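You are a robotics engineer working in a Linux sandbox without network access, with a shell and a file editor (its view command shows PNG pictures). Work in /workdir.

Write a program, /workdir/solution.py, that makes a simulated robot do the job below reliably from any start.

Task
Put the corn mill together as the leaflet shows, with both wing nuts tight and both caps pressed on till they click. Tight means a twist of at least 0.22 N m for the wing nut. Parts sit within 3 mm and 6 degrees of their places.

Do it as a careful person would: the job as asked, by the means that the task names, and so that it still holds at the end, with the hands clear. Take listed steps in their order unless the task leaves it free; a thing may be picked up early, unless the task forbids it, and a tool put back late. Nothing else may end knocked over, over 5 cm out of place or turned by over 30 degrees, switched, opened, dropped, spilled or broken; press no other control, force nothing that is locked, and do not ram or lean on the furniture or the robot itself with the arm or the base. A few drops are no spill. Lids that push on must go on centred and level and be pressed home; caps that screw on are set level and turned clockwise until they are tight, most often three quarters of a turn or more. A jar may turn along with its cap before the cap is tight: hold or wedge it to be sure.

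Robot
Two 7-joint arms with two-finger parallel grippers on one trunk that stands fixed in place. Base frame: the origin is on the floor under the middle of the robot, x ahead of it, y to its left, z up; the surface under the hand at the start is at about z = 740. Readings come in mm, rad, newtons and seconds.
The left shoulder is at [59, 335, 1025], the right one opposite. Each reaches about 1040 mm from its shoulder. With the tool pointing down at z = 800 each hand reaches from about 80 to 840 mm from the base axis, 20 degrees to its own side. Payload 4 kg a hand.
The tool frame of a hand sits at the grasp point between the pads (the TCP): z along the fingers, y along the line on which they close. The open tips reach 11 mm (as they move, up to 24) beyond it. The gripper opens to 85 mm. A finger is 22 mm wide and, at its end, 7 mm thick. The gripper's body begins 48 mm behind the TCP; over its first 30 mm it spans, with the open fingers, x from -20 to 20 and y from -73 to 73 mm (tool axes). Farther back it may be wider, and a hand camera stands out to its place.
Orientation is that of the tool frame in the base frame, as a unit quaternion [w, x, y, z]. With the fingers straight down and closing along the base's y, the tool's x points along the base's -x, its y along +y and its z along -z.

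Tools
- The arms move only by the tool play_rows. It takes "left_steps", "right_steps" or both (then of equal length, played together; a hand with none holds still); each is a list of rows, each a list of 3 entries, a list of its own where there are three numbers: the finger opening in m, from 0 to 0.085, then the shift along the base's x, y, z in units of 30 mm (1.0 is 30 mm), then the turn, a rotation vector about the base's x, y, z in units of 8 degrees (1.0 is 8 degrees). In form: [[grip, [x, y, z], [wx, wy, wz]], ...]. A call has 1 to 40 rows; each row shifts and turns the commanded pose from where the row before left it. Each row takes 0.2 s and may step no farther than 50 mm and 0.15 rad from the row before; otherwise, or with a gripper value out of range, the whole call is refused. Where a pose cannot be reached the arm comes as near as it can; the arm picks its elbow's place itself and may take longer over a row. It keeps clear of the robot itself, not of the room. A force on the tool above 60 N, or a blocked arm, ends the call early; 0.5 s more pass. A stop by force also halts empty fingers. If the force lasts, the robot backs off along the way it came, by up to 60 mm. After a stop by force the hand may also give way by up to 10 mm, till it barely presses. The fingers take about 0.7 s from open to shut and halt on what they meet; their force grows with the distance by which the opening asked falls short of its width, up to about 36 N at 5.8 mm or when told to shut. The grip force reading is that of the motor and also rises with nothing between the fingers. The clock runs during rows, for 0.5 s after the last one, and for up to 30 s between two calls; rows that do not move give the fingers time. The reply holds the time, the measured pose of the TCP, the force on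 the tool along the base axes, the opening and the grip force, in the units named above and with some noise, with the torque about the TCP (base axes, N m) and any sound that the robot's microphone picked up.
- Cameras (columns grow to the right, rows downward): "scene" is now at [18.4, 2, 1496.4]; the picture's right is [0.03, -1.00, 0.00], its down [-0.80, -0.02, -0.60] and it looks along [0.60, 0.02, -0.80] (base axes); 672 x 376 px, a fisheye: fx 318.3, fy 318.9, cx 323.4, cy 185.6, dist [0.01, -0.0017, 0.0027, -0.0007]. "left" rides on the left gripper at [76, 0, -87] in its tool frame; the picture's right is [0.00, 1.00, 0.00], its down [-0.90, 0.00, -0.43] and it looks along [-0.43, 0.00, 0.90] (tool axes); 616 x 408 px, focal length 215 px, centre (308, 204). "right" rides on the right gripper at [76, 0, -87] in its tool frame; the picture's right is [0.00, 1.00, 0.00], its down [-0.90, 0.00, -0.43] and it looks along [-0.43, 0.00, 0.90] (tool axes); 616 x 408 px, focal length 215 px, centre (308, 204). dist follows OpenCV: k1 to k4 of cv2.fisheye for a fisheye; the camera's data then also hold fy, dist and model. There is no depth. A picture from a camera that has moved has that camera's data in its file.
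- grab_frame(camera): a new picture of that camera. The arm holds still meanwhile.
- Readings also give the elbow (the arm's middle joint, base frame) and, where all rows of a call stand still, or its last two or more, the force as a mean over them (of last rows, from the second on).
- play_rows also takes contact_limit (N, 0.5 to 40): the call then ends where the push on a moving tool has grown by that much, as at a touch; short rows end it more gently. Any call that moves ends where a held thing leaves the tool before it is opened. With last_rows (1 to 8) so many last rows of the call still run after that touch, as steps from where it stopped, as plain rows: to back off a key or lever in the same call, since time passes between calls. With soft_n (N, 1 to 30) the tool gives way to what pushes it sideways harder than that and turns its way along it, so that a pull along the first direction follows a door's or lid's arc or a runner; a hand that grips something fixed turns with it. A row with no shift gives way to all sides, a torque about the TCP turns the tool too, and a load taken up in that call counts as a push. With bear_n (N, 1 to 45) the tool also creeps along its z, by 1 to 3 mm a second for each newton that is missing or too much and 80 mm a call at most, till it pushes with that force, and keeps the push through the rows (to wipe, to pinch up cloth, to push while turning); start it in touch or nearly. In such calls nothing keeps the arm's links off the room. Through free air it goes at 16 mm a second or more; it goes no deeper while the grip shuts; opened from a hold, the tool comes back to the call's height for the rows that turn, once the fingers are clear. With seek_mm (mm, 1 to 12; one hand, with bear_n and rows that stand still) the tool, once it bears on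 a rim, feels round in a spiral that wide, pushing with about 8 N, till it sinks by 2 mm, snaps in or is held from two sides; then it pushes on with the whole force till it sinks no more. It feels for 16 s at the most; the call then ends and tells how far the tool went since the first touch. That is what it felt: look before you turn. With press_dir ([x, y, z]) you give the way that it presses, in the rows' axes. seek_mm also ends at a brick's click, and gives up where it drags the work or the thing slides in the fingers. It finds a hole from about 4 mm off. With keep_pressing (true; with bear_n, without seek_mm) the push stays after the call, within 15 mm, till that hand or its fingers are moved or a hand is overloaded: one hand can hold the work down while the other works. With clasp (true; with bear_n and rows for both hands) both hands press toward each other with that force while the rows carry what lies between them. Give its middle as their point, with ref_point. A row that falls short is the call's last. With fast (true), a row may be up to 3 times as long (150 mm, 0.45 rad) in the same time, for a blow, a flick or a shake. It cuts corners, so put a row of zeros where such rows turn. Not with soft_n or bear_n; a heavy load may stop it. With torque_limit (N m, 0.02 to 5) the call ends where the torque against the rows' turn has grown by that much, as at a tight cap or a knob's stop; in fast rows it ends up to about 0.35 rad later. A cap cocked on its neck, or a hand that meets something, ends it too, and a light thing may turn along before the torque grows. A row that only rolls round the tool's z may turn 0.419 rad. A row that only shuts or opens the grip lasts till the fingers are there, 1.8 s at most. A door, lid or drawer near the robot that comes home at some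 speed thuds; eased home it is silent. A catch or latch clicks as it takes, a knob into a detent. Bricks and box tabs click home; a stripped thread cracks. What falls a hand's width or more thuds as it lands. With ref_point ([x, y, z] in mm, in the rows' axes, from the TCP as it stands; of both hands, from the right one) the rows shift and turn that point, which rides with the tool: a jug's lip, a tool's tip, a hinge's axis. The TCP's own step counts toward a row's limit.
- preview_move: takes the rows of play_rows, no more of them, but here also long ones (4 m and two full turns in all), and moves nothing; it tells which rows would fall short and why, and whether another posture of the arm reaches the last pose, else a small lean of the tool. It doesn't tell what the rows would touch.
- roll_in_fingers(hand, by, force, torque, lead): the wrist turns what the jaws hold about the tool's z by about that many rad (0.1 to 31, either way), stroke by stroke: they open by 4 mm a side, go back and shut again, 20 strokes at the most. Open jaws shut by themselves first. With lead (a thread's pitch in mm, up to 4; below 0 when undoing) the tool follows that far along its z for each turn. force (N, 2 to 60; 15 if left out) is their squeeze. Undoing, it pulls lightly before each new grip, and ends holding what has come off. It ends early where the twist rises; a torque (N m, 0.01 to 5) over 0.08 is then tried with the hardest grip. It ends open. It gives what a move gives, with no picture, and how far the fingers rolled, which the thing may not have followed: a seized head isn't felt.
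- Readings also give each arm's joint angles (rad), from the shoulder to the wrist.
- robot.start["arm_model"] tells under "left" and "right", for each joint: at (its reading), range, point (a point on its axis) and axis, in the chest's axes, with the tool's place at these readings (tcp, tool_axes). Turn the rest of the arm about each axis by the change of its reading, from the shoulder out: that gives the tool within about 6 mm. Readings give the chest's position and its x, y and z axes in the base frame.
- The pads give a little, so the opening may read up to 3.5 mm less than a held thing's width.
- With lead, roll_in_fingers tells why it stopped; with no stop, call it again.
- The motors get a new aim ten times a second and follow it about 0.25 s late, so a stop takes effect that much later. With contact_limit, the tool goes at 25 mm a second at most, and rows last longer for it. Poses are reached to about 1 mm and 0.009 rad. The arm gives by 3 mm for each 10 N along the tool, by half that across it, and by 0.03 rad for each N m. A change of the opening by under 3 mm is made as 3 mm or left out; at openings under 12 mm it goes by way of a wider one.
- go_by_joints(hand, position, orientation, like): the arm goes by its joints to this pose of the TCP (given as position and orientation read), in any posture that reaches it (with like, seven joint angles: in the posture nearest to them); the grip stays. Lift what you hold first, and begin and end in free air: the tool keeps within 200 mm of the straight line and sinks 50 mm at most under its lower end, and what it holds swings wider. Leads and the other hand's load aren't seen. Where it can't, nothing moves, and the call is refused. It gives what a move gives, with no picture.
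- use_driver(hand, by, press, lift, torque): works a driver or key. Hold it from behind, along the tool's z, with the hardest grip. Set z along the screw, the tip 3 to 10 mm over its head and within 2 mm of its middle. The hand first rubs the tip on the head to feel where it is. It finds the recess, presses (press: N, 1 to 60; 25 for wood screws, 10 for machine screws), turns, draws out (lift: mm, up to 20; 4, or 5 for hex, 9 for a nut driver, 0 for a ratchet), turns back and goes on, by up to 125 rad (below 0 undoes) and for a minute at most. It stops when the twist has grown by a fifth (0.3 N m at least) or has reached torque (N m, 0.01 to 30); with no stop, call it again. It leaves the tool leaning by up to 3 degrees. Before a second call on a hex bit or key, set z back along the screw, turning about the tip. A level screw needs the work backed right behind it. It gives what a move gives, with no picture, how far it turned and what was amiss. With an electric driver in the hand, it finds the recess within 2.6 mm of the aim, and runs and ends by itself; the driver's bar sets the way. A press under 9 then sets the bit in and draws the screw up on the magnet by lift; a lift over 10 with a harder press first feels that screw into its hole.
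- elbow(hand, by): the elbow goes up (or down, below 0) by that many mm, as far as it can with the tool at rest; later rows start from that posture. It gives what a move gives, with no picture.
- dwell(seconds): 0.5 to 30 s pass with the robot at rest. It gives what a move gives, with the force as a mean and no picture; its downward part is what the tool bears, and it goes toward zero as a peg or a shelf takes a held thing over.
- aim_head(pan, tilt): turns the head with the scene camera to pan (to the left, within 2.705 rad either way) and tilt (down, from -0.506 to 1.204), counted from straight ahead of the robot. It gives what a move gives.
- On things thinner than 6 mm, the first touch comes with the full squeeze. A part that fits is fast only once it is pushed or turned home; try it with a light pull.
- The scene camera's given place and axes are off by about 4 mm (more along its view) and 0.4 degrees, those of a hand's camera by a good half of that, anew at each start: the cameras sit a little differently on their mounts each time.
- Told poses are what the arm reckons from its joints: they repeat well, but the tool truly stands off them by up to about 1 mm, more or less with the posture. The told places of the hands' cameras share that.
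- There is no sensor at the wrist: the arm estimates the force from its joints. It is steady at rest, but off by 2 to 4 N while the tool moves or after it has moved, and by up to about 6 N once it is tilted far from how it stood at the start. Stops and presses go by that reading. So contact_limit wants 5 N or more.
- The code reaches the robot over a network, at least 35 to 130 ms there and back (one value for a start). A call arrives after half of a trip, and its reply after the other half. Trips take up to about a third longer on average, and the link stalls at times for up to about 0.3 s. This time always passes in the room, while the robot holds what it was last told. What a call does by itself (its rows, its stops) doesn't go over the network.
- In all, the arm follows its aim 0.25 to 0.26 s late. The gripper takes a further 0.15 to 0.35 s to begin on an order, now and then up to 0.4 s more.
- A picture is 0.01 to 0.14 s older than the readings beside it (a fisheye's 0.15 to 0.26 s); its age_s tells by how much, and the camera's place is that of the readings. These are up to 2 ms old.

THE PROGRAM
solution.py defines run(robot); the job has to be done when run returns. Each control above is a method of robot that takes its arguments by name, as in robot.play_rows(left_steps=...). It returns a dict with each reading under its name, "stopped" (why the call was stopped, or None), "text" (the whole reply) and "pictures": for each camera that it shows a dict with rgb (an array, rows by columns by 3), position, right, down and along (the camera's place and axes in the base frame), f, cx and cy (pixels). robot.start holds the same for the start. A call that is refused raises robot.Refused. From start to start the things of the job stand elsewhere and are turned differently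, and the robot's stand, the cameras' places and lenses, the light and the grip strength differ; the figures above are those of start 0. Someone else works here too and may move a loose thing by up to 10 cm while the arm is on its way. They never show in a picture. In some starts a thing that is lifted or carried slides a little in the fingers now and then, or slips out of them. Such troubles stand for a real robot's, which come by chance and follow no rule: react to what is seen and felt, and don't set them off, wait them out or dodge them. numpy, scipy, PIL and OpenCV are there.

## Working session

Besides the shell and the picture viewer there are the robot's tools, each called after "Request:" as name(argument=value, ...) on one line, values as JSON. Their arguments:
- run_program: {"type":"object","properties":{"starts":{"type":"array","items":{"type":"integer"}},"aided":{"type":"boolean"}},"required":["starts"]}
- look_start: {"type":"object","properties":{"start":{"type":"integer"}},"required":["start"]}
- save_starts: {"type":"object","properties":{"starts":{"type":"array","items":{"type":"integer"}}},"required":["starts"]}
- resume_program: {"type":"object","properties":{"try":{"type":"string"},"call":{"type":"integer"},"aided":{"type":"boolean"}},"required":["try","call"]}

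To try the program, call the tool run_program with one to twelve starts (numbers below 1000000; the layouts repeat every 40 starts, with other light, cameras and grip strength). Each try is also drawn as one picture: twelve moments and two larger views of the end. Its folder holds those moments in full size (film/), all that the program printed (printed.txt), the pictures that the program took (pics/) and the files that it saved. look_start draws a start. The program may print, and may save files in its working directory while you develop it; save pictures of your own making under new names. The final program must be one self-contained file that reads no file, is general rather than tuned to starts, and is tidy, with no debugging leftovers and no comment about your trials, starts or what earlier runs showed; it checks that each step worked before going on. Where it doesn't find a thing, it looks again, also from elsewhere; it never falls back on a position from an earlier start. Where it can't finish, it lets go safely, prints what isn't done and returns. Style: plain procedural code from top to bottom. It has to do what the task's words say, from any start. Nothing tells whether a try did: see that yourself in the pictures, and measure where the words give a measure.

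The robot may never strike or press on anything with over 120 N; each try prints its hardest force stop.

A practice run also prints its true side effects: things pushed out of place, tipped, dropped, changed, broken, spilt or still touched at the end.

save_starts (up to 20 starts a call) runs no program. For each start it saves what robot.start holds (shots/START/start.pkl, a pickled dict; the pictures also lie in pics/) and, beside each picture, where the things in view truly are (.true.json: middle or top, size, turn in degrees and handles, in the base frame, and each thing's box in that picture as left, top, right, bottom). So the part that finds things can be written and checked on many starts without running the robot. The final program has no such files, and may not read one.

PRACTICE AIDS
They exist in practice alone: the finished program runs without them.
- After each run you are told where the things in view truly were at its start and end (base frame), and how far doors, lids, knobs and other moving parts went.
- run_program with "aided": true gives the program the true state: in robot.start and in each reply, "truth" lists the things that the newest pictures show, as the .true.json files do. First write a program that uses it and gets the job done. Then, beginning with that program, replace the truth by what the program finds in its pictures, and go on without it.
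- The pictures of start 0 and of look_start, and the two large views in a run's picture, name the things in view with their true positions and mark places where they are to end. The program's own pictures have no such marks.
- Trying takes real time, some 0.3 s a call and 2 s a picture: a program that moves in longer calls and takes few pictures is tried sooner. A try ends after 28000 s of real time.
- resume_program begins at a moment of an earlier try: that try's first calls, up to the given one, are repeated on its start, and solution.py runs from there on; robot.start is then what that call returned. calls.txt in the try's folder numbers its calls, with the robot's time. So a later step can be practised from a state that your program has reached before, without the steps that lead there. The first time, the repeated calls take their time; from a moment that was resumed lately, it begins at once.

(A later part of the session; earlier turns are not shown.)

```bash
        for yaws in ((180, 150, 210), (90, 60, 30), (270, 240, 0)):
            views += look_at(job, hand, place, 290, yaws)
        find_things(job, views, [thing], around(place, 175), ROLLS.get(kind))
        if thing['pose'] is not None:
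            thing['confirmed'] = last is not None and length((thing['pose'] - last)[:3, 3]) < 4
            return
    raise Trouble(f'the {kind} is not to be found')


def sight(job, thing, views):
    """Measures a loose part anew, with two views also how it rests; tells if it is still there."""
    kind, known = thing['kind'], known_things(job, thing)
    lying = is_lying(thing['pose'])
    fit = fit_near(views, kind, thing['pose'], (-4, 0, 4) if LOOKS[kind].period or lying else (0,), known)
    if len(views) > 1:
        fits = [fit_askew(views, kind, fit, known)]
        if lying or fits[0][0] < SURE:
            rolls = (0, *ROLLS.get(kind, ()))
            score, frame = fit_resting(views, kind, middle_of(kind, fit[1]), known, job['mat'], rolls)
            fits.append((score - 0.1, frame))
        fit = best_fit(fits)
    matches = [match([view], kind, fit[1], known) for view in views]
    note('   sight', kind, [view['n'] for view in views], round(fit[0], 2), np.array(matches), fit[1], (fit[1] - thing['pose'])[:3, 3])  # DBG
    if fit[0] < (FAIR if len(views) > 1 else 0.7 * FAIR) or matches[-1] < 0.3 * matches[0]:
        return thing['confirmed']
    thing['pose'] = fit[1]
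    return True


def side_look(job, hand, tool, gap, offsets):
    """A free pose higher up than the given one, and to its side by one of the offsets."""
    arm, cloud = job['arms'][hand], obstacles(job)
    tools = [within_reach(arm, shifted(tool, up * UP + offset * tool[:3, 1]))
             for up in (60, 100, 140, 180) for offset in offsets]
    costs = [min(strain(arm, trial), 50) + trial[2, 3] / 30
             + max(0, 25 - clearance(cloud, trial, gap, job['loads'][hand])) ** 2 / 5 for trial in tools]
    return tools[np.argmin(costs)]


def is_holding(job, hand, hold):
    return hold.width - 2.5 < gap_now(job, hand) < hold.width + 3


def approach(job, thing, grasp, hover):
    """Brings the hand over a part, looking at it on the way; tells if it rests as was planned for."""
    kind, hand, planned, views = thing['kind'], grasp.hand, thing['pose'], []
    offset = 75 + HEIGHTS[kind] / 2 * (not is_lying(planned))
    for _ in range(2):
        tool = shifted(grasp_pose(kind, thing['pose'], grasp), hover * UP)
        if not views:
            travel(job, hand, side_look(job, hand, tool, grasp.gap, (offset, -offset)), grasp.gap)
        elif not travel(job, hand, tool, grasp.gap):
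            thing['misses'].append(yaw_of(tool))
            return False
        views.append(photograph(job, hand))
        if not sight(job, thing, views):
            seek_again(job, thing)
            return False
    return length(turn_between(planned, thing['pose'])) < 12


def gripped_pose(job, thing, view):
    """Where a part is once the pads have shut on it and set it square."""
    kind, frame, tool = thing['kind'], thing['pose'], view['tool']
    axis, closing = frame[:3, 2], tool[:3, 1]
    square = np.degrees(np.cross(axis, unit(axis - (axis @ closing) * closing)))
    frame = turned(frame, square, apply(tool, [0, 0, 18]))
    frame = refine_resting([view], kind, frame, known_things(job, thing), 1.7)
    if kind == 'spindle':
        frame = turned(frame, wrap(yaw_of(tool) - heading_of(frame), 90) * UP, apply(frame, 121 * UP))
    return frame


def pick(job, thing, grasp):
    """Takes a part; tells if it has it, or if that has to be tried again."""
    kind, hand, hold = thing['kind'], grasp.hand, grasp.hold
    use_hand(job, hand)
    hover = min(np.ptp(apply(thing['pose'], HULLS[kind])[:, 2]) - hold.low + 14, 58)
    if not approach(job, thing, grasp, hover):
        return False
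    tool = grasp_pose(kind, thing['pose'], grasp)
    move(job, hand, shifted(tool, hover * UP))
    if descend(job, hand, tool):
        rise(job, hand, 1.5)
    if tool_now(job, hand)[2, 3] < tool[2, 3] + 4:
        set_grip(job, hand, 0.0)
    thing['confirmed'] = False
    if not is_holding(job, hand, hold):
        note('   missed', kind, gap_now(job, hand), tool_now(job, hand)[:3, 3] - tool[:3, 3], photograph(job, hand)['n'])  # DBG
        thing['misses'].append(yaw_of(tool))
        set_grip(job, hand, max(grasp.gap, gap_now(job, hand)))
        rise(job, hand, hover)
        return False
    view = photograph(job, hand)
    frame = gripped_pose(job, thing, view)
    note('   gripped', kind, view['n'], gap_now(job, hand), 'moved', (frame - thing['pose'])[:3, 3], 'held', (inverse(view['tool']) @ frame)[:3, 3], round(match([view], kind, frame), 2))  # DBG
    thing['hold'], thing['held'], thing['taken from'] = hold, inverse(view['tool']) @ frame, frame
    job['loads'][hand] = thing
    rise(job, hand, 40, 8)
    if not is_holding(job, hand, hold):
        lose_load(job, hand)
    return True


def let_go(job, hand, back):
    """Opens the fingers a little and draws the hand straight up by back."""
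    thing, job['loads'][hand] = job['loads'][hand], None
    set_grip(job, hand, thing['hold'].width + 12)
    rise(job, hand, back)


def set_down(job, hand, goal):
    """Sets the held part down at a pose on the mat."""
    thing = job['loads'][hand]
    if not travel(job, hand, shifted(goal @ inverse(thing['held']), 40 * UP)):
        raise Trouble(f"the {thing['kind']} cannot be set down")
    follow_load(job, hand, photograph(job, hand))
    descend(job, hand, shifted(goal @ inverse(thing['held']), -1.5 * UP))
    if thing['kind'] not in SMALL and thing['pose'][2, 3] > goal[2, 3] + 3:
        bear(job, hand, 8, seek_mm=4)
    let_go(job, hand, 50)
    thing['pose'] = goal


def free_spots(job, kind):
    """Three places on the mat with room for a part, far from other things and near the mill."""
    known, cloud = known_things(job), np.vstack([obstacles(job), apply(job['mat'], MAT_CLOUD)])[::3]
    costs = {}
    for x, y in itertools.product(range(-400, 401, 20), range(-180, 61, 20)):
        place = apply(job['mat'], [x, y, 0])
        room = (length((cloud - place)[:, :2]) - 0.4 * (cloud[:, 2] - MAT)).min() - RADII[kind]
        if room > 8 + HEIGHTS[kind] / 3 and not is_taken(place, known):
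            costs[tuple(place)] = np.hypot(x, y + 120) / 15 - min(room, 30 + HEIGHTS[kind] / 3)
    spots = []
    for place in map(np.array, sorted(costs, key=costs.get)):
        if all(length(place - spot) > 110 for spot in spots):
            spots.append(place)
    return spots[:3]


def better_rests(kind, frame):
    """The rolls, best first, at which a part can be put down, each with its key for spins."""
    roll = roll_of(frame) % 360
    rests = [] if kind in ('spindle', 'washer') else [(0, 0)]
    if is_lying(frame):
        rests += [(25, 0)] * (HEIGHTS[kind] < 1.9 * RADII[kind] and kind != 'bush')
        rests += [(90, 180)] + [(roll, 180)] * (100 < roll < 150)
    return rests


def rearrange(job, thing):
    """Makes a part easier to take: stands it in the open, lays it crosswise, or clears a neighbour away."""
    middle = middle_of(thing['kind'], thing['pose'])
    loose = [other for other in job['things'] if not other['fitted'] and other['pose'] is not None]
    loose.sort(key=lambda other: length((middle_of(other['kind'], other['pose']) - middle)[:2]))
    for mover in loose[:3]:
        kind = mover['kind']
        for (roll, key), spot in itertools.product(better_rests(kind, mover['pose']), free_spots(job, kind)):
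            _, grasp, goal = plan_grasp(job, mover, resting(kind, spot, MAT, roll), key, 50)
            if grasp:
                if pick(job, mover, grasp):
                    set_down(job, grasp.hand, goal)
                    mover['misses'] = []
                    if not is_lying(goal):
                        mover['pose'] = pose(*spot, heading_of(goal))
                return
    raise Trouble(f"no hand can bring the {thing['kind']} to its place")
E
cat > src/70_fit_on.py <<'E'


# ---------------------------------------------------------------- fitting a part

# on: the part that guides it; x: where along that part; mouth and seat: heights over the
# base's foot at which its foot meets the guide and ends; key: between turns that fit.
Step = collections.namedtuple('Step', 'kind on x mouth seat key')
STEPS = [
    Step('pan', 'base', 0, 24, 16, 0),
    Step('bed stone', 'base', 0, 32, 24, 0),
    Step('bush', 'bed stone', 0, 62, 50, 0),
    Step('spindle', 'bush', 0, 70, 48, 90),
    Step('runner stone', 'spindle', 0, 168, 48, 90),
    Step('worm', 'spindle', 0, 192, 88, 0),
    Step('hopper', 'runner stone', 0, 86, 72, 0),
    Step('tube', 'base', -POST_X, 165, 16, 0),
    Step('tube', 'base', POST_X, 165, 16, 0),
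    Step('bridge', 'spindle', 0, 192, 138, 180),
    Step('bush', 'spindle', 0, 192, 136, 0),
    Step('washer', 'base', -POST_X, 165, 148.5, 0),
    Step('washer', 'base', POST_X, 165, 148.5, 0),
    Step('wing nut', 'base', -POST_X, 165, 157.2, 0),
    Step('wing nut', 'base', POST_X, 165, 157.2, 0),
    Step('crank', 'spindle', 0, 192, 160, 360),
    Step('black cap', 'spindle', 0, 192, 182, 0),
    Step('grip', 'crank', PIN_X, 236, 182, 0),
    Step('blue cap', 'crank', PIN_X, 236, 226, 0),
]


def fitted_things(job, *kinds):
    return [thing for thing in job['things'] if thing['fitted'] and thing['kind'] in kinds]


def guide_of(job, step):
    return min(fitted_things(job, step.on), key=lambda thing: thing['pose'][2, 3])


def on_loose_spindle(job, step):
    """Till its upper bush is in, the spindle can lean."""
    return step.on == 'spindle' and len(fitted_things(job, 'bush')) < 2


def seat_pose(job, step, height):
    """The upright pose on the guide at a height over the base's foot.

    A part meets a leaning spindle at its tip, and then draws it upright.
    """
    guide, base = guide_of(job, step)['pose'] @ pose(step.x), job['base']['pose']
    place = apply(guide, (base[2, 3] + height - guide[2, 3]) * UP)
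    if on_loose_spindle(job, step):
        share = np.interp(step.mouth - height, (17, 22), (1, 0))
        place = share * apply(guide, HEIGHTS['spindle'] * UP) + (1 - share) * base[:3, 3]
    turn = wrap(yaw_of(guide) - yaw_of(base), 90) if step.on == 'spindle' and HOLDS[step.kind].swing else 0
    return pose(*place[:2], base[2, 3] + height, yaw_of(base) + turn)


def hover_height(job, step):
    """The height over the base's foot at which the part is clear of all that is under it."""
    mill = [apply(thing['pose'], HULLS[thing['kind']]) for thing in fitted_things(job, *LOOKS)]
    seat = seat_pose(job, step, step.mouth)
    cloud = apply(inverse(seat), np.vstack(mill))
    cloud = cloud[(cloud[:, 2] > 0) & (length(cloud[:, :2]) < RADII[step.kind] + 6)]
    under = [point[2] for point in cloud if depth_within(point, step.kind, np.eye(4)) > -6]
    return step.mouth + max(under, default=0) + 20


def carry_along(things, before, after):
    for thing in things:
        thing['pose'] = after @ inverse(before) @ thing['pose']


def measure_group(job, things, views, slack, followers=()):
    """Fits things that move as one, the first of them setting the axes, and moves followers along."""
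    (kind, frame), *riders = [(thing['kind'], thing['pose']) for thing in things]
    fitted = refine(views, kind, frame, slack, known_things(job, *things), frame, riders=riders)
    note('   measured', kind, views[-1]['n'], apply(fitted, [PIN_X * (kind == 'crank'), 0, HEIGHTS[kind]]) - apply(frame, [PIN_X * (kind == 'crank'), 0, HEIGHTS[kind]]), fitted if kind == 'base' else inverse(job['base']['pose']) @ fitted, round(match(views, kind, fitted, known_things(job, *things)), 2))  # DBG
    carry_along(followers or things, frame, fitted)


def measure_lean(job, spindle, views):
    """Finds the top of the loose spindle and leans its pose to there."""
    upright = pose(*job['base']['pose'][:2, 3], spindle['pose'][2, 3], yaw_of(spindle['pose']))
    others = known_things(job, spindle)
    top = search(views, 'spindle top', upright, 12, 1, others=others, blur=0.8)
    top = refine(views, 'spindle top', top, [1, 1, 0, 0, 0, 0], others, reaches=(2, 1.5, 1.5))
    note('   lean', [view['n'] for view in views], (top - upright)[:2, 3], match(views, 'spindle top', top, others), match(views, 'spindle top', upright, others))  # DBG
    if match(views, 'spindle top', top, others) > 0.15:
        lean = np.degrees(np.cross(UP, (top - upright)[:3, 3]) / 115)
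        spindle['pose'] = turned(upright, lean, apply(upright, 10 * UP))


def measure_mill(job, step, views):
    """Measures the mill, then the part of it that guides the next one."""
    guide, mill = guide_of(job, step), fitted_things(job, *LOOKS)
    measure_group(job, fitted_things(job, 'base', 'bridge'), views, [1, 1, 0, 0, 0, 0.3], mill)
    if step.on == 'crank':
        arm = fitted_things(job, 'crank', 'grip', 'blue cap')
        frame = search(views, 'crank', guide['pose'], 0, 1, np.arange(-20, 21, 2), known_things(job, *arm))
        carry_along(arm, guide['pose'], frame)
        measure_group(job, arm, views, [0.5, 0.5, 0.3, 0.7, 0.5, 3])
    elif on_loose_spindle(job, step):
        measure_lean(job, guide, views)
    elif step.on == 'spindle':
        measure_group(job, [guide], views, [0.1, 0.1, 0, 0.3, 0.3, 3])
    elif step.on != 'base':
        measure_group(job, [guide], views, [0.7, 0.7, 0, 0, 0, 0])
    elif step.x:
        post = guide['pose'] @ pose(step.x)
        frame = refine(views, 'post', post, [0.5, 0.5, 0, 0, 0, 0], known_things(job, guide), reaches=(2, 1.5, 1.5))
        note('   post', (frame - post)[:2, 3], round(match(views, 'post', frame, known_things(job, guide)), 2))  # DBG
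        carry_along(mill, post, frame)


def mill_has_moved(job, hand, views):
    """If the views do not show the base in its place, looks for it from higher up."""
    frame, others = job['base']['pose'], known_things(job, job['base'])
    if match(views, 'base', refine_resting(views, 'base', frame, others, 1), others) > 0.2:
        return False
    views = [view for yaws in ((180, 150, 210), (90, 60, 30)) for view in look_at(job, hand, frame[:3, 3], 520, yaws)]
    found = search(views, 'base', frame, 120, 4, range(-40, 41, 2), blur=1.6)
    found = refine_resting(views, 'base', found, [])
    note('   mill moved?', found, (found - frame)[:2, 3], match(views, 'base', found), match(views, 'base', frame))  # DBG
    if match(views, 'base', found) > match(views, 'base', frame) + 0.1:
        carry_along(fitted_things(job, *LOOKS), frame, found)
    return True


def follow_load(job, hand, view):
    """Checks that the part is still in the fingers, and if it has slid down between them."""
    thing = job['loads'][hand]
    if not is_holding(job, hand, thing['hold']):
        lose_load(job, hand)
    kind, views, others = thing['kind'], [dict(view, load=[])], known_things(job)
    stayed, slid = (search(views, kind, view['tool'] @ thing['held'], 0, 1, others=others, lifts=lifts, blur=0.5)
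                    for lifts in (np.arange(-1, 1.1, 0.5), np.arange(-12, 6.1, 0.5)))
    gain = match(views, kind, slid, others) - match(views, kind, stayed, others)
    note('   load', view['n'], 'slide', (slid - view['tool'] @ thing['held'])[2, 3], 'gain', round(gain, 2), 'SLID' * int(gain > 0.17))  # DBG
    if gain > 0.17:
        thing['held'] = inverse(view['tool']) @ slid
    thing['pose'] = view['tool'] @ thing['held']


def load_pose(job, hand):
    return tool_now(job, hand) @ job['loads'][hand]['held']


def load_height(job, hand):
    return load_pose(job, hand)[2, 3] - job['base']['pose'][2, 3]


def tool_for(job, hand, step, spin, height):
    """The tool's pose that has the held part on its guide at a height."""
    return seat_pose(job, step, height) @ pose(yaw=spin) @ inverse(job['loads'][hand]['held'])


def easiest_spin(job, hand, step):
    """The held part's turn against its seat that suits the hand best."""
    thing, seat = job['loads'][hand], seat_pose(job, step, step.seat)
    cloud = surroundings(job, thing, seat[:3, 3], seat[2, 3] + max(thing['hold'].low, 1))
    lift, costs = hover_height(job, step) - step.seat, {}
    for spin in range(0, 360, step.key or 5):
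        tool = tool_for(job, hand, step, spin, step.seat)
        costs[spin] = seat_cost(job, hand, thing['hold'], tool, seat, lift, cloud)
        costs[spin] += abs(wrap(yaw_of(tool) - yaw_of(tool_now(job, hand)))) / 900
    if min(costs.values()) == np.inf:
        raise Trouble(f'the {step.kind} sits badly in the fingers')
    return min(costs, key=costs.get)


def bring_over(job, hand, step):
    """Brings the part over its place and measures both; returns its turn against the seat's own."""
    for checked in (False, True):
        spin = easiest_spin(job, hand, step)
        tool, views = tool_for(job, hand, step, spin, hover_height(job, step)), []
        sides = [(90,), (-90,)] if on_loose_spindle(job, step) else [(75, -75)] * (step.on == 'crank')
        for offsets in sides:
            travel(job, hand, side_look(job, hand, tool, gap_now(job, hand), offsets))
            views.append(photograph(job, hand))
        if not travel(job, hand, tool):
            raise Trouble('the hand did not get over the mill')
        views.append(photograph(job, hand))
        follow_load(job, hand, views[-1])
        if checked or not mill_has_moved(job, hand, views):
            measure_mill(job, step, views)
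            return spin


def end_height(step):
    """A washer is let go early, since the finger tips stand out under it."""
    return step.seat + 7 * (step.kind == 'washer')


def is_down(job, hand, step):
    off = length((load_pose(job, hand) - seat_pose(job, step, step.seat))[:2, 3])
    return load_height(job, hand) < end_height(step) + 3 and off < 4.5


def lower(job, hand, step, spin, keep_aside=0):
    """Lowers the part along its guide till it bears on something, coming back to the guide's axis."""
    end = end_height(step)
    for _ in range(4):
        start = load_height(job, hand)
        aside = (job['aims'][hand] - tool_for(job, hand, step, spin, start))[:3, 3] * [1, 1, 0]
        heights = np.r_[np.arange(start - 3, end + 4, -3), np.arange(min(start - 1, end + 4), end - 5, -1), end - 5]
        path = [shifted(tool_for(job, hand, step, spin, height), aside * share)
                for height, share in zip(heights, np.linspace(1, keep_aside, len(heights)))]
        stopped = play(job, hand, rows_along([job['aims'][hand], *path], job['grip'][hand]), contact_limit=9)
        note('   lower', step.seat, '->', round(load_height(job, hand), 1), (load_pose(job, hand) - seat_pose(job, step, load_height(job, hand)))[:2, 3])  # DBG
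        if not stopped or is_down(job, hand, step) or load_height(job, hand) > start - 1.5:
            return


def peck(job, hand, step, spin):
    """Tries places round the aim, lifting between them, so that the crank is not dragged along."""
    for radius, angles in ((1.2, range(0, 360, 90)), (2.2, range(22, 360, 45))):
        for angle in angles:
            rise(job, hand, 4)
            move(job, hand, shifted(tool_for(job, hand, step, spin, step.mouth + 4), radius * pose(yaw=angle)[:3, 0]))
            lower(job, hand, step, spin, keep_aside=1)
            if is_down(job, hand, step):
                return


def twist(job, hand, swing):
    """Turns the held part to and fro under a light push till its square drops in."""
    height, start = load_height(job, hand), yaw_of(job['aims'][hand])
    for end in np.repeat([swing, -swing, 0], 2):
        aim, middle = job['aims'][hand], load_pose(job, hand)[:3, 3]
        turn = wrap(start + end - yaw_of(aim))
        if abs(turn) > 2 and load_height(job, hand) > height - 4:
            turns = np.linspace(0, turn, min(int(abs(turn) / 2) + 2, 41))
            path = [turned(aim, part * UP, middle) for part in turns]
            bear(job, hand, 8, rows_along(path, job['grip'][hand]), torque_limit=0.3)
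    return wrap(yaw_of(job['aims'][hand]) - start)


def work_down(job, hand, step, spin, swing):
    """Takes the part down its guide, feeling its way where it catches; tells if it got to its seat."""
    move(job, hand, tool_for(job, hand, step, spin, hover_height(job, step) - 14))
    catches = 0
    while catches < 2:
        height = load_height(job, hand)
        lower(job, hand, step, spin)
        follow_load(job, hand, photograph(job, hand))
        if not is_down(job, hand, step) and step.kind == 'blue cap':
            peck(job, hand, step, spin)
        if not is_down(job, hand, step) and swing:
            spin += twist(job, hand, swing)
        if not is_down(job, hand, step):
            bear(job, hand, 10, seek_mm=4)
            note('   sought', round(load_height(job, hand), 1), (load_pose(job, hand) - seat_pose(job, step, load_height(job, hand)))[:2, 3])  # DBG
        if is_down(job, hand, step):
            return True
        catches += load_height(job, hand) > height - 3
    return False


def set_true(job, hand, step):
    """Brings a part that can still shift on its seat back to the mill's axis, and square with the base."""
    frame, base = load_pose(job, hand), job['base']['pose']
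    turn = wrap(yaw_of(base) - yaw_of(frame), step.key) if step.key else 0
    shift = (base - frame)[:3, 3] * [1, 1, 0] * (step.kind != 'crank')
    note('   true', shift[:2], turn)  # DBG
    if abs(turn) > 1.5 or length(shift) > 0.9:
        rise(job, hand, 2)
        glide(job, hand, shifted(turned(job['aims'][hand], turn * UP, frame[:3, 3]), shift), 6, contact_limit=15)
        descend(job, hand, shifted(job['aims'][hand], -2 * UP))


def slide_on(job, hand, step):
    """Threads the held part on its guide and takes it down to its seat."""
    for wider in (1, 3):
        spin = bring_over(job, hand, step)
        if work_down(job, hand, step, spin, min(HOLDS[step.kind].swing * wider, 50)):
            if step.kind in ('runner stone', 'worm', 'hopper', 'crank'):
                set_true(job, hand, step)
            return
        rise(job, hand, hover_height(job, step) - load_height(job, hand), 6)
    raise Trouble(f'the {step.kind} does not go down')


def leave_on_seat(job, hand, step):
    """Lets the part go and sees that it is home."""
    thing, base = job['loads'][hand], job['base']['pose']
    frame = pose(*seat_pose(job, step, step.seat)[:3, 3], yaw_of(thing['pose']))
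    guide = guide_of(job, step)
    if step.on == 'crank':
        frame[:3, :3] = guide['pose'][:3, :3]
    if on_loose_spindle(job, step):
        guide['pose'] = pose(*base[:2, 3], guide['pose'][2, 3], yaw_of(frame if step.key == 90 else guide['pose']))
    let_go(job, hand, 25)
    thing['pose'], thing['fitted'] = frame, True
    views = [photograph(job, hand)]
    measure_mill(job, step, views)
    if step.kind != 'bridge':
        lean = 1.0 * (step.kind == 'spindle')
        measure_group(job, [thing], views, [0.7, 0.7, 0, lean, lean, 2 * bool(LOOKS[step.kind].period)])
E
python3 - <<'E'
from ed import *
fn('move','''
def glide(job, hand, goal, count, **options):
    """A straight move in count rows."""
    path = [between(job['aims'][hand], goal, share) for share in np.linspace(0, 1, count + 1)]
    return play(job, hand, rows_along(path, job['grip'][hand]), **options)


def move(job, hand, goal, pace=20.0, **options):
    """A straight move of pace mm a row."""
    return glide(job, hand, goal, int(length((goal - job['aims'][hand])[:3, 3]) / pace) + 1, **options)


def descend(job, hand, goal):
    """A straight move that is slow at its end and stops at a touch."""
    start = job['aims'][hand]
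    far = length((goal - start)[:3, 3])
    left = [rest for rest in (*range(400, 4, -4), 4, 2.5, 1.2) if rest < far]
    path = [start, *(between(goal, start, rest / far) for rest in left), goal]
    return play(job, hand, rows_along(path, job['grip'][hand]), contact_limit=9)
''')
sub('30',"SLENDER = ('spindle', 'tube')\n","SLENDER = ('spindle', 'tube')\nSMALL = ('bush', 'worm', 'wing nut', 'grip', 'black cap', 'blue cap')\n")
fn('measure_nut','''
def measure_nut(job, hand, nut):
    """Measures a nut's turn and height on its post; tells its height over the base's foot."""
    views, others = [photograph(job, hand)], known_things(job, nut)
    home = pose(*nut['pose'][:2, 3], job['base']['pose'][2, 3] + NUT_HOME)
    nut['pose'] = search(views, 'wing nut', home, 0, 1, range(0, 180, 4), others, np.arange(-1, 9.6, 0.5), 0.5)
    note('   nut', views[0]['n'], nut['pose'], round(match(views, 'wing nut', nut['pose'], others), 2))  # DBG
    return nut['pose'][2, 3] - job['base']['pose'][2, 3]
''')
E
cat > t10.py <<'E'
# home check statistics on the views after release
from core import *
out={}
for d in sorted(glob.glob(f'/workdir/runs/{sys.argv[1]}*')):
    last=1
    for f in sorted(glob.glob(d+'/v*.pkl')):
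        r=ld(f);fit=[i for i,t in enumerate(r['things']) if t['fitted']]
        if last!=1 and len(fit)>len(last):
            t=r['things'][[i for i in fit if i not in last][0]];n=int(f[-7:-4]);v=lv(d,n);k=t['kind']
            o=[(x['kind'],x['pose']) for x in r['things'] if x['fitted'] and x is not t]
            a,b=(search([v],k,t['pose'],1,1,others=o,lifts=l,blur=.5) for l in (np.arange(-2,2.1,.5),np.arange(3.5,25,.5)))
            out.setdefault(k,[]).append('%.2f%+.2f'%(likeness([v],k,a,o),match([v],k,b,o)-match([v],k,a,o)))
        last=fit
for k,v in out.items(): print(k,' '.join(v))
E
python3 t10.py 021
```

```text
  base in views [0.78 0.69 0.75 0.8 0.63 0.66 0.72 0.69]   base in views [0.79 0.78 0.78 0.77 0.78 0.75 0.73 0.77]   base in views [0.82 0.74 0.78 0.82 0.74 0.71 0.76 0.75]   base in views [0.78 0.74 0.75 0.8 0.71 0.7 0.72 0.76]   base in views [0.78 0.73 0.79 0.79 0.74 0.7 0.73 0.74]   base in views [0.78 0.78 0.77 0.77 0.73 0.71 0.7 0.74]   base in views [0.8 0.67 0.77 0.8 0.72 0.72 0.73 0.75]   base in views [0.77 0.77 0.76 0.77 0.72 0.71 0.69 0.73]   base in views [0.7 0.68 0.78 0.82 0.75 0.76 0.73 0.73]   base in views [0.79 0.71 0.76 0.75 0.69 0.69 0.7 0.72]   base in views [0.82 0.72 0.75 0.78 0.66 0.67 0.68 0.71]   base in views [0.79 0.78 0.78 0.81 0.78 0.75 0.69 0.74]   base in views [0.78 0.72 0.81 0.8 0.77 0.75 0.75 0.77]   base in views [0.81 0.79 0.77 0.79 0.79 0.76 0.73 0.75]   base in views [0.8 0.71 0.78 0.78 0.72 0.74 0.78 0.74]   base in views [0.78 0.77 0.75 0.77 0.74 0.69 0.7 0.73]   base in views [0.81 0.73 0.77 0.81 0.7 0.72 0.68 0.72]   base in views [0.83 0.81 0.79 0.8 0.77 0.75 0.74 0.72]   base in views [0.76 0.7 0.77 0.8 0.67 0.68 0.72 0.69]   base in views [0.8 0.79 0.77 0.77 0.76 0.72 0.73 0.73]   base in views [0.85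 0.7 0.79 0.8 0.72 0.73 0.71 0.75]   base in views [0.82 0.77 0.77 0.8 0.77 0.78 0.76 0.76]   base in views [0.79 0.72 0.8 0.81 0.74 0.75 0.78 0.75]   base in views [0.72 0.77 0.77 0.78 0.77 0.75 0.73 0.76] pan 1.13-0.12 1.13-0.15 1.11-0.10 1.16-0.17 1.09-0.12 1.07-0.06 1.16-0.14 1.07-0.11 1.12-0.13 1.08-0.09
bed stone 0.90-0.20 0.84-0.14 0.59-0.06 0.88-0.24 0.84-0.19 0.73-0.14 0.81-0.20 0.90-0.21 0.87-0.24 0.91-0.22
bush 0.73-0.01 0.82-0.09 1.04-0.12 0.97-0.17 0.94-0.20 1.13-0.20 0.94-0.05 1.19-0.34 1.07-0.31 0.71-0.03 1.16-0.17 0.83-0.22 1.10-0.16 1.01-0.19 1.17-0.22 1.03-0.15 1.33-0.29
spindle 1.05+0.01 1.43-0.07 1.34-0.10 1.14-0.10 1.22-0.05 1.05-0.06 0.95-0.03 1.28-0.07 1.25-0.07
runner stone 0.95-0.35 0.92-0.34 0.98-0.38 0.89-0.30 0.76-0.24 0.95-0.32 0.89-0.32 0.73-0.26 0.83-0.35
worm 0.92+0.02 0.96+0.01 0.57+0.09 0.42-0.01 -0.04+0.09 0.50-0.16 0.71-0.22 0.91-0.02
hopper 1.05-0.33 0.95-0.45 1.00+0.00 1.09-0.40 1.08-0.48 0.95-0.43 0.98-0.03 1.10-0.14
tube 0.59-0.05 1.12-0.13 0.57-0.04 0.97-0.05 0.56+0.00 0.92-0.05 1.10-0.04 1.05-0.09 1.12-0.16 0.76-0.09 1.07-0.12 1.06-0.15 0.90-0.11 0.97-0.08 0.95-0.13 0.92-0.09
bridge 0.84-0.07 0.95-0.21 0.93-0.12 0.74-0.14 0.78-0.10 0.96-0.27 0.96-0.27
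washer 1.02+0.03 1.19-0.03 0.74-0.07 1.14-0.00 1.28-0.20 0.99-0.05 0.28+0.10 1.17-0.16 0.82-0.06 1.03-0.12 0.93-0.07 0.81-0.01 0.77-0.18
wing nut 0.62-0.01 1.02+0.01 1.36-0.31 0.68+0.01 0.35-0.10
crank 1.01-0.23 0.93-0.02
black cap 0.91-0.18 0.75-0.06
grip 0.77-0.16 0.90-0.23
blue cap 0.90+0.01 0.82-0.09
```

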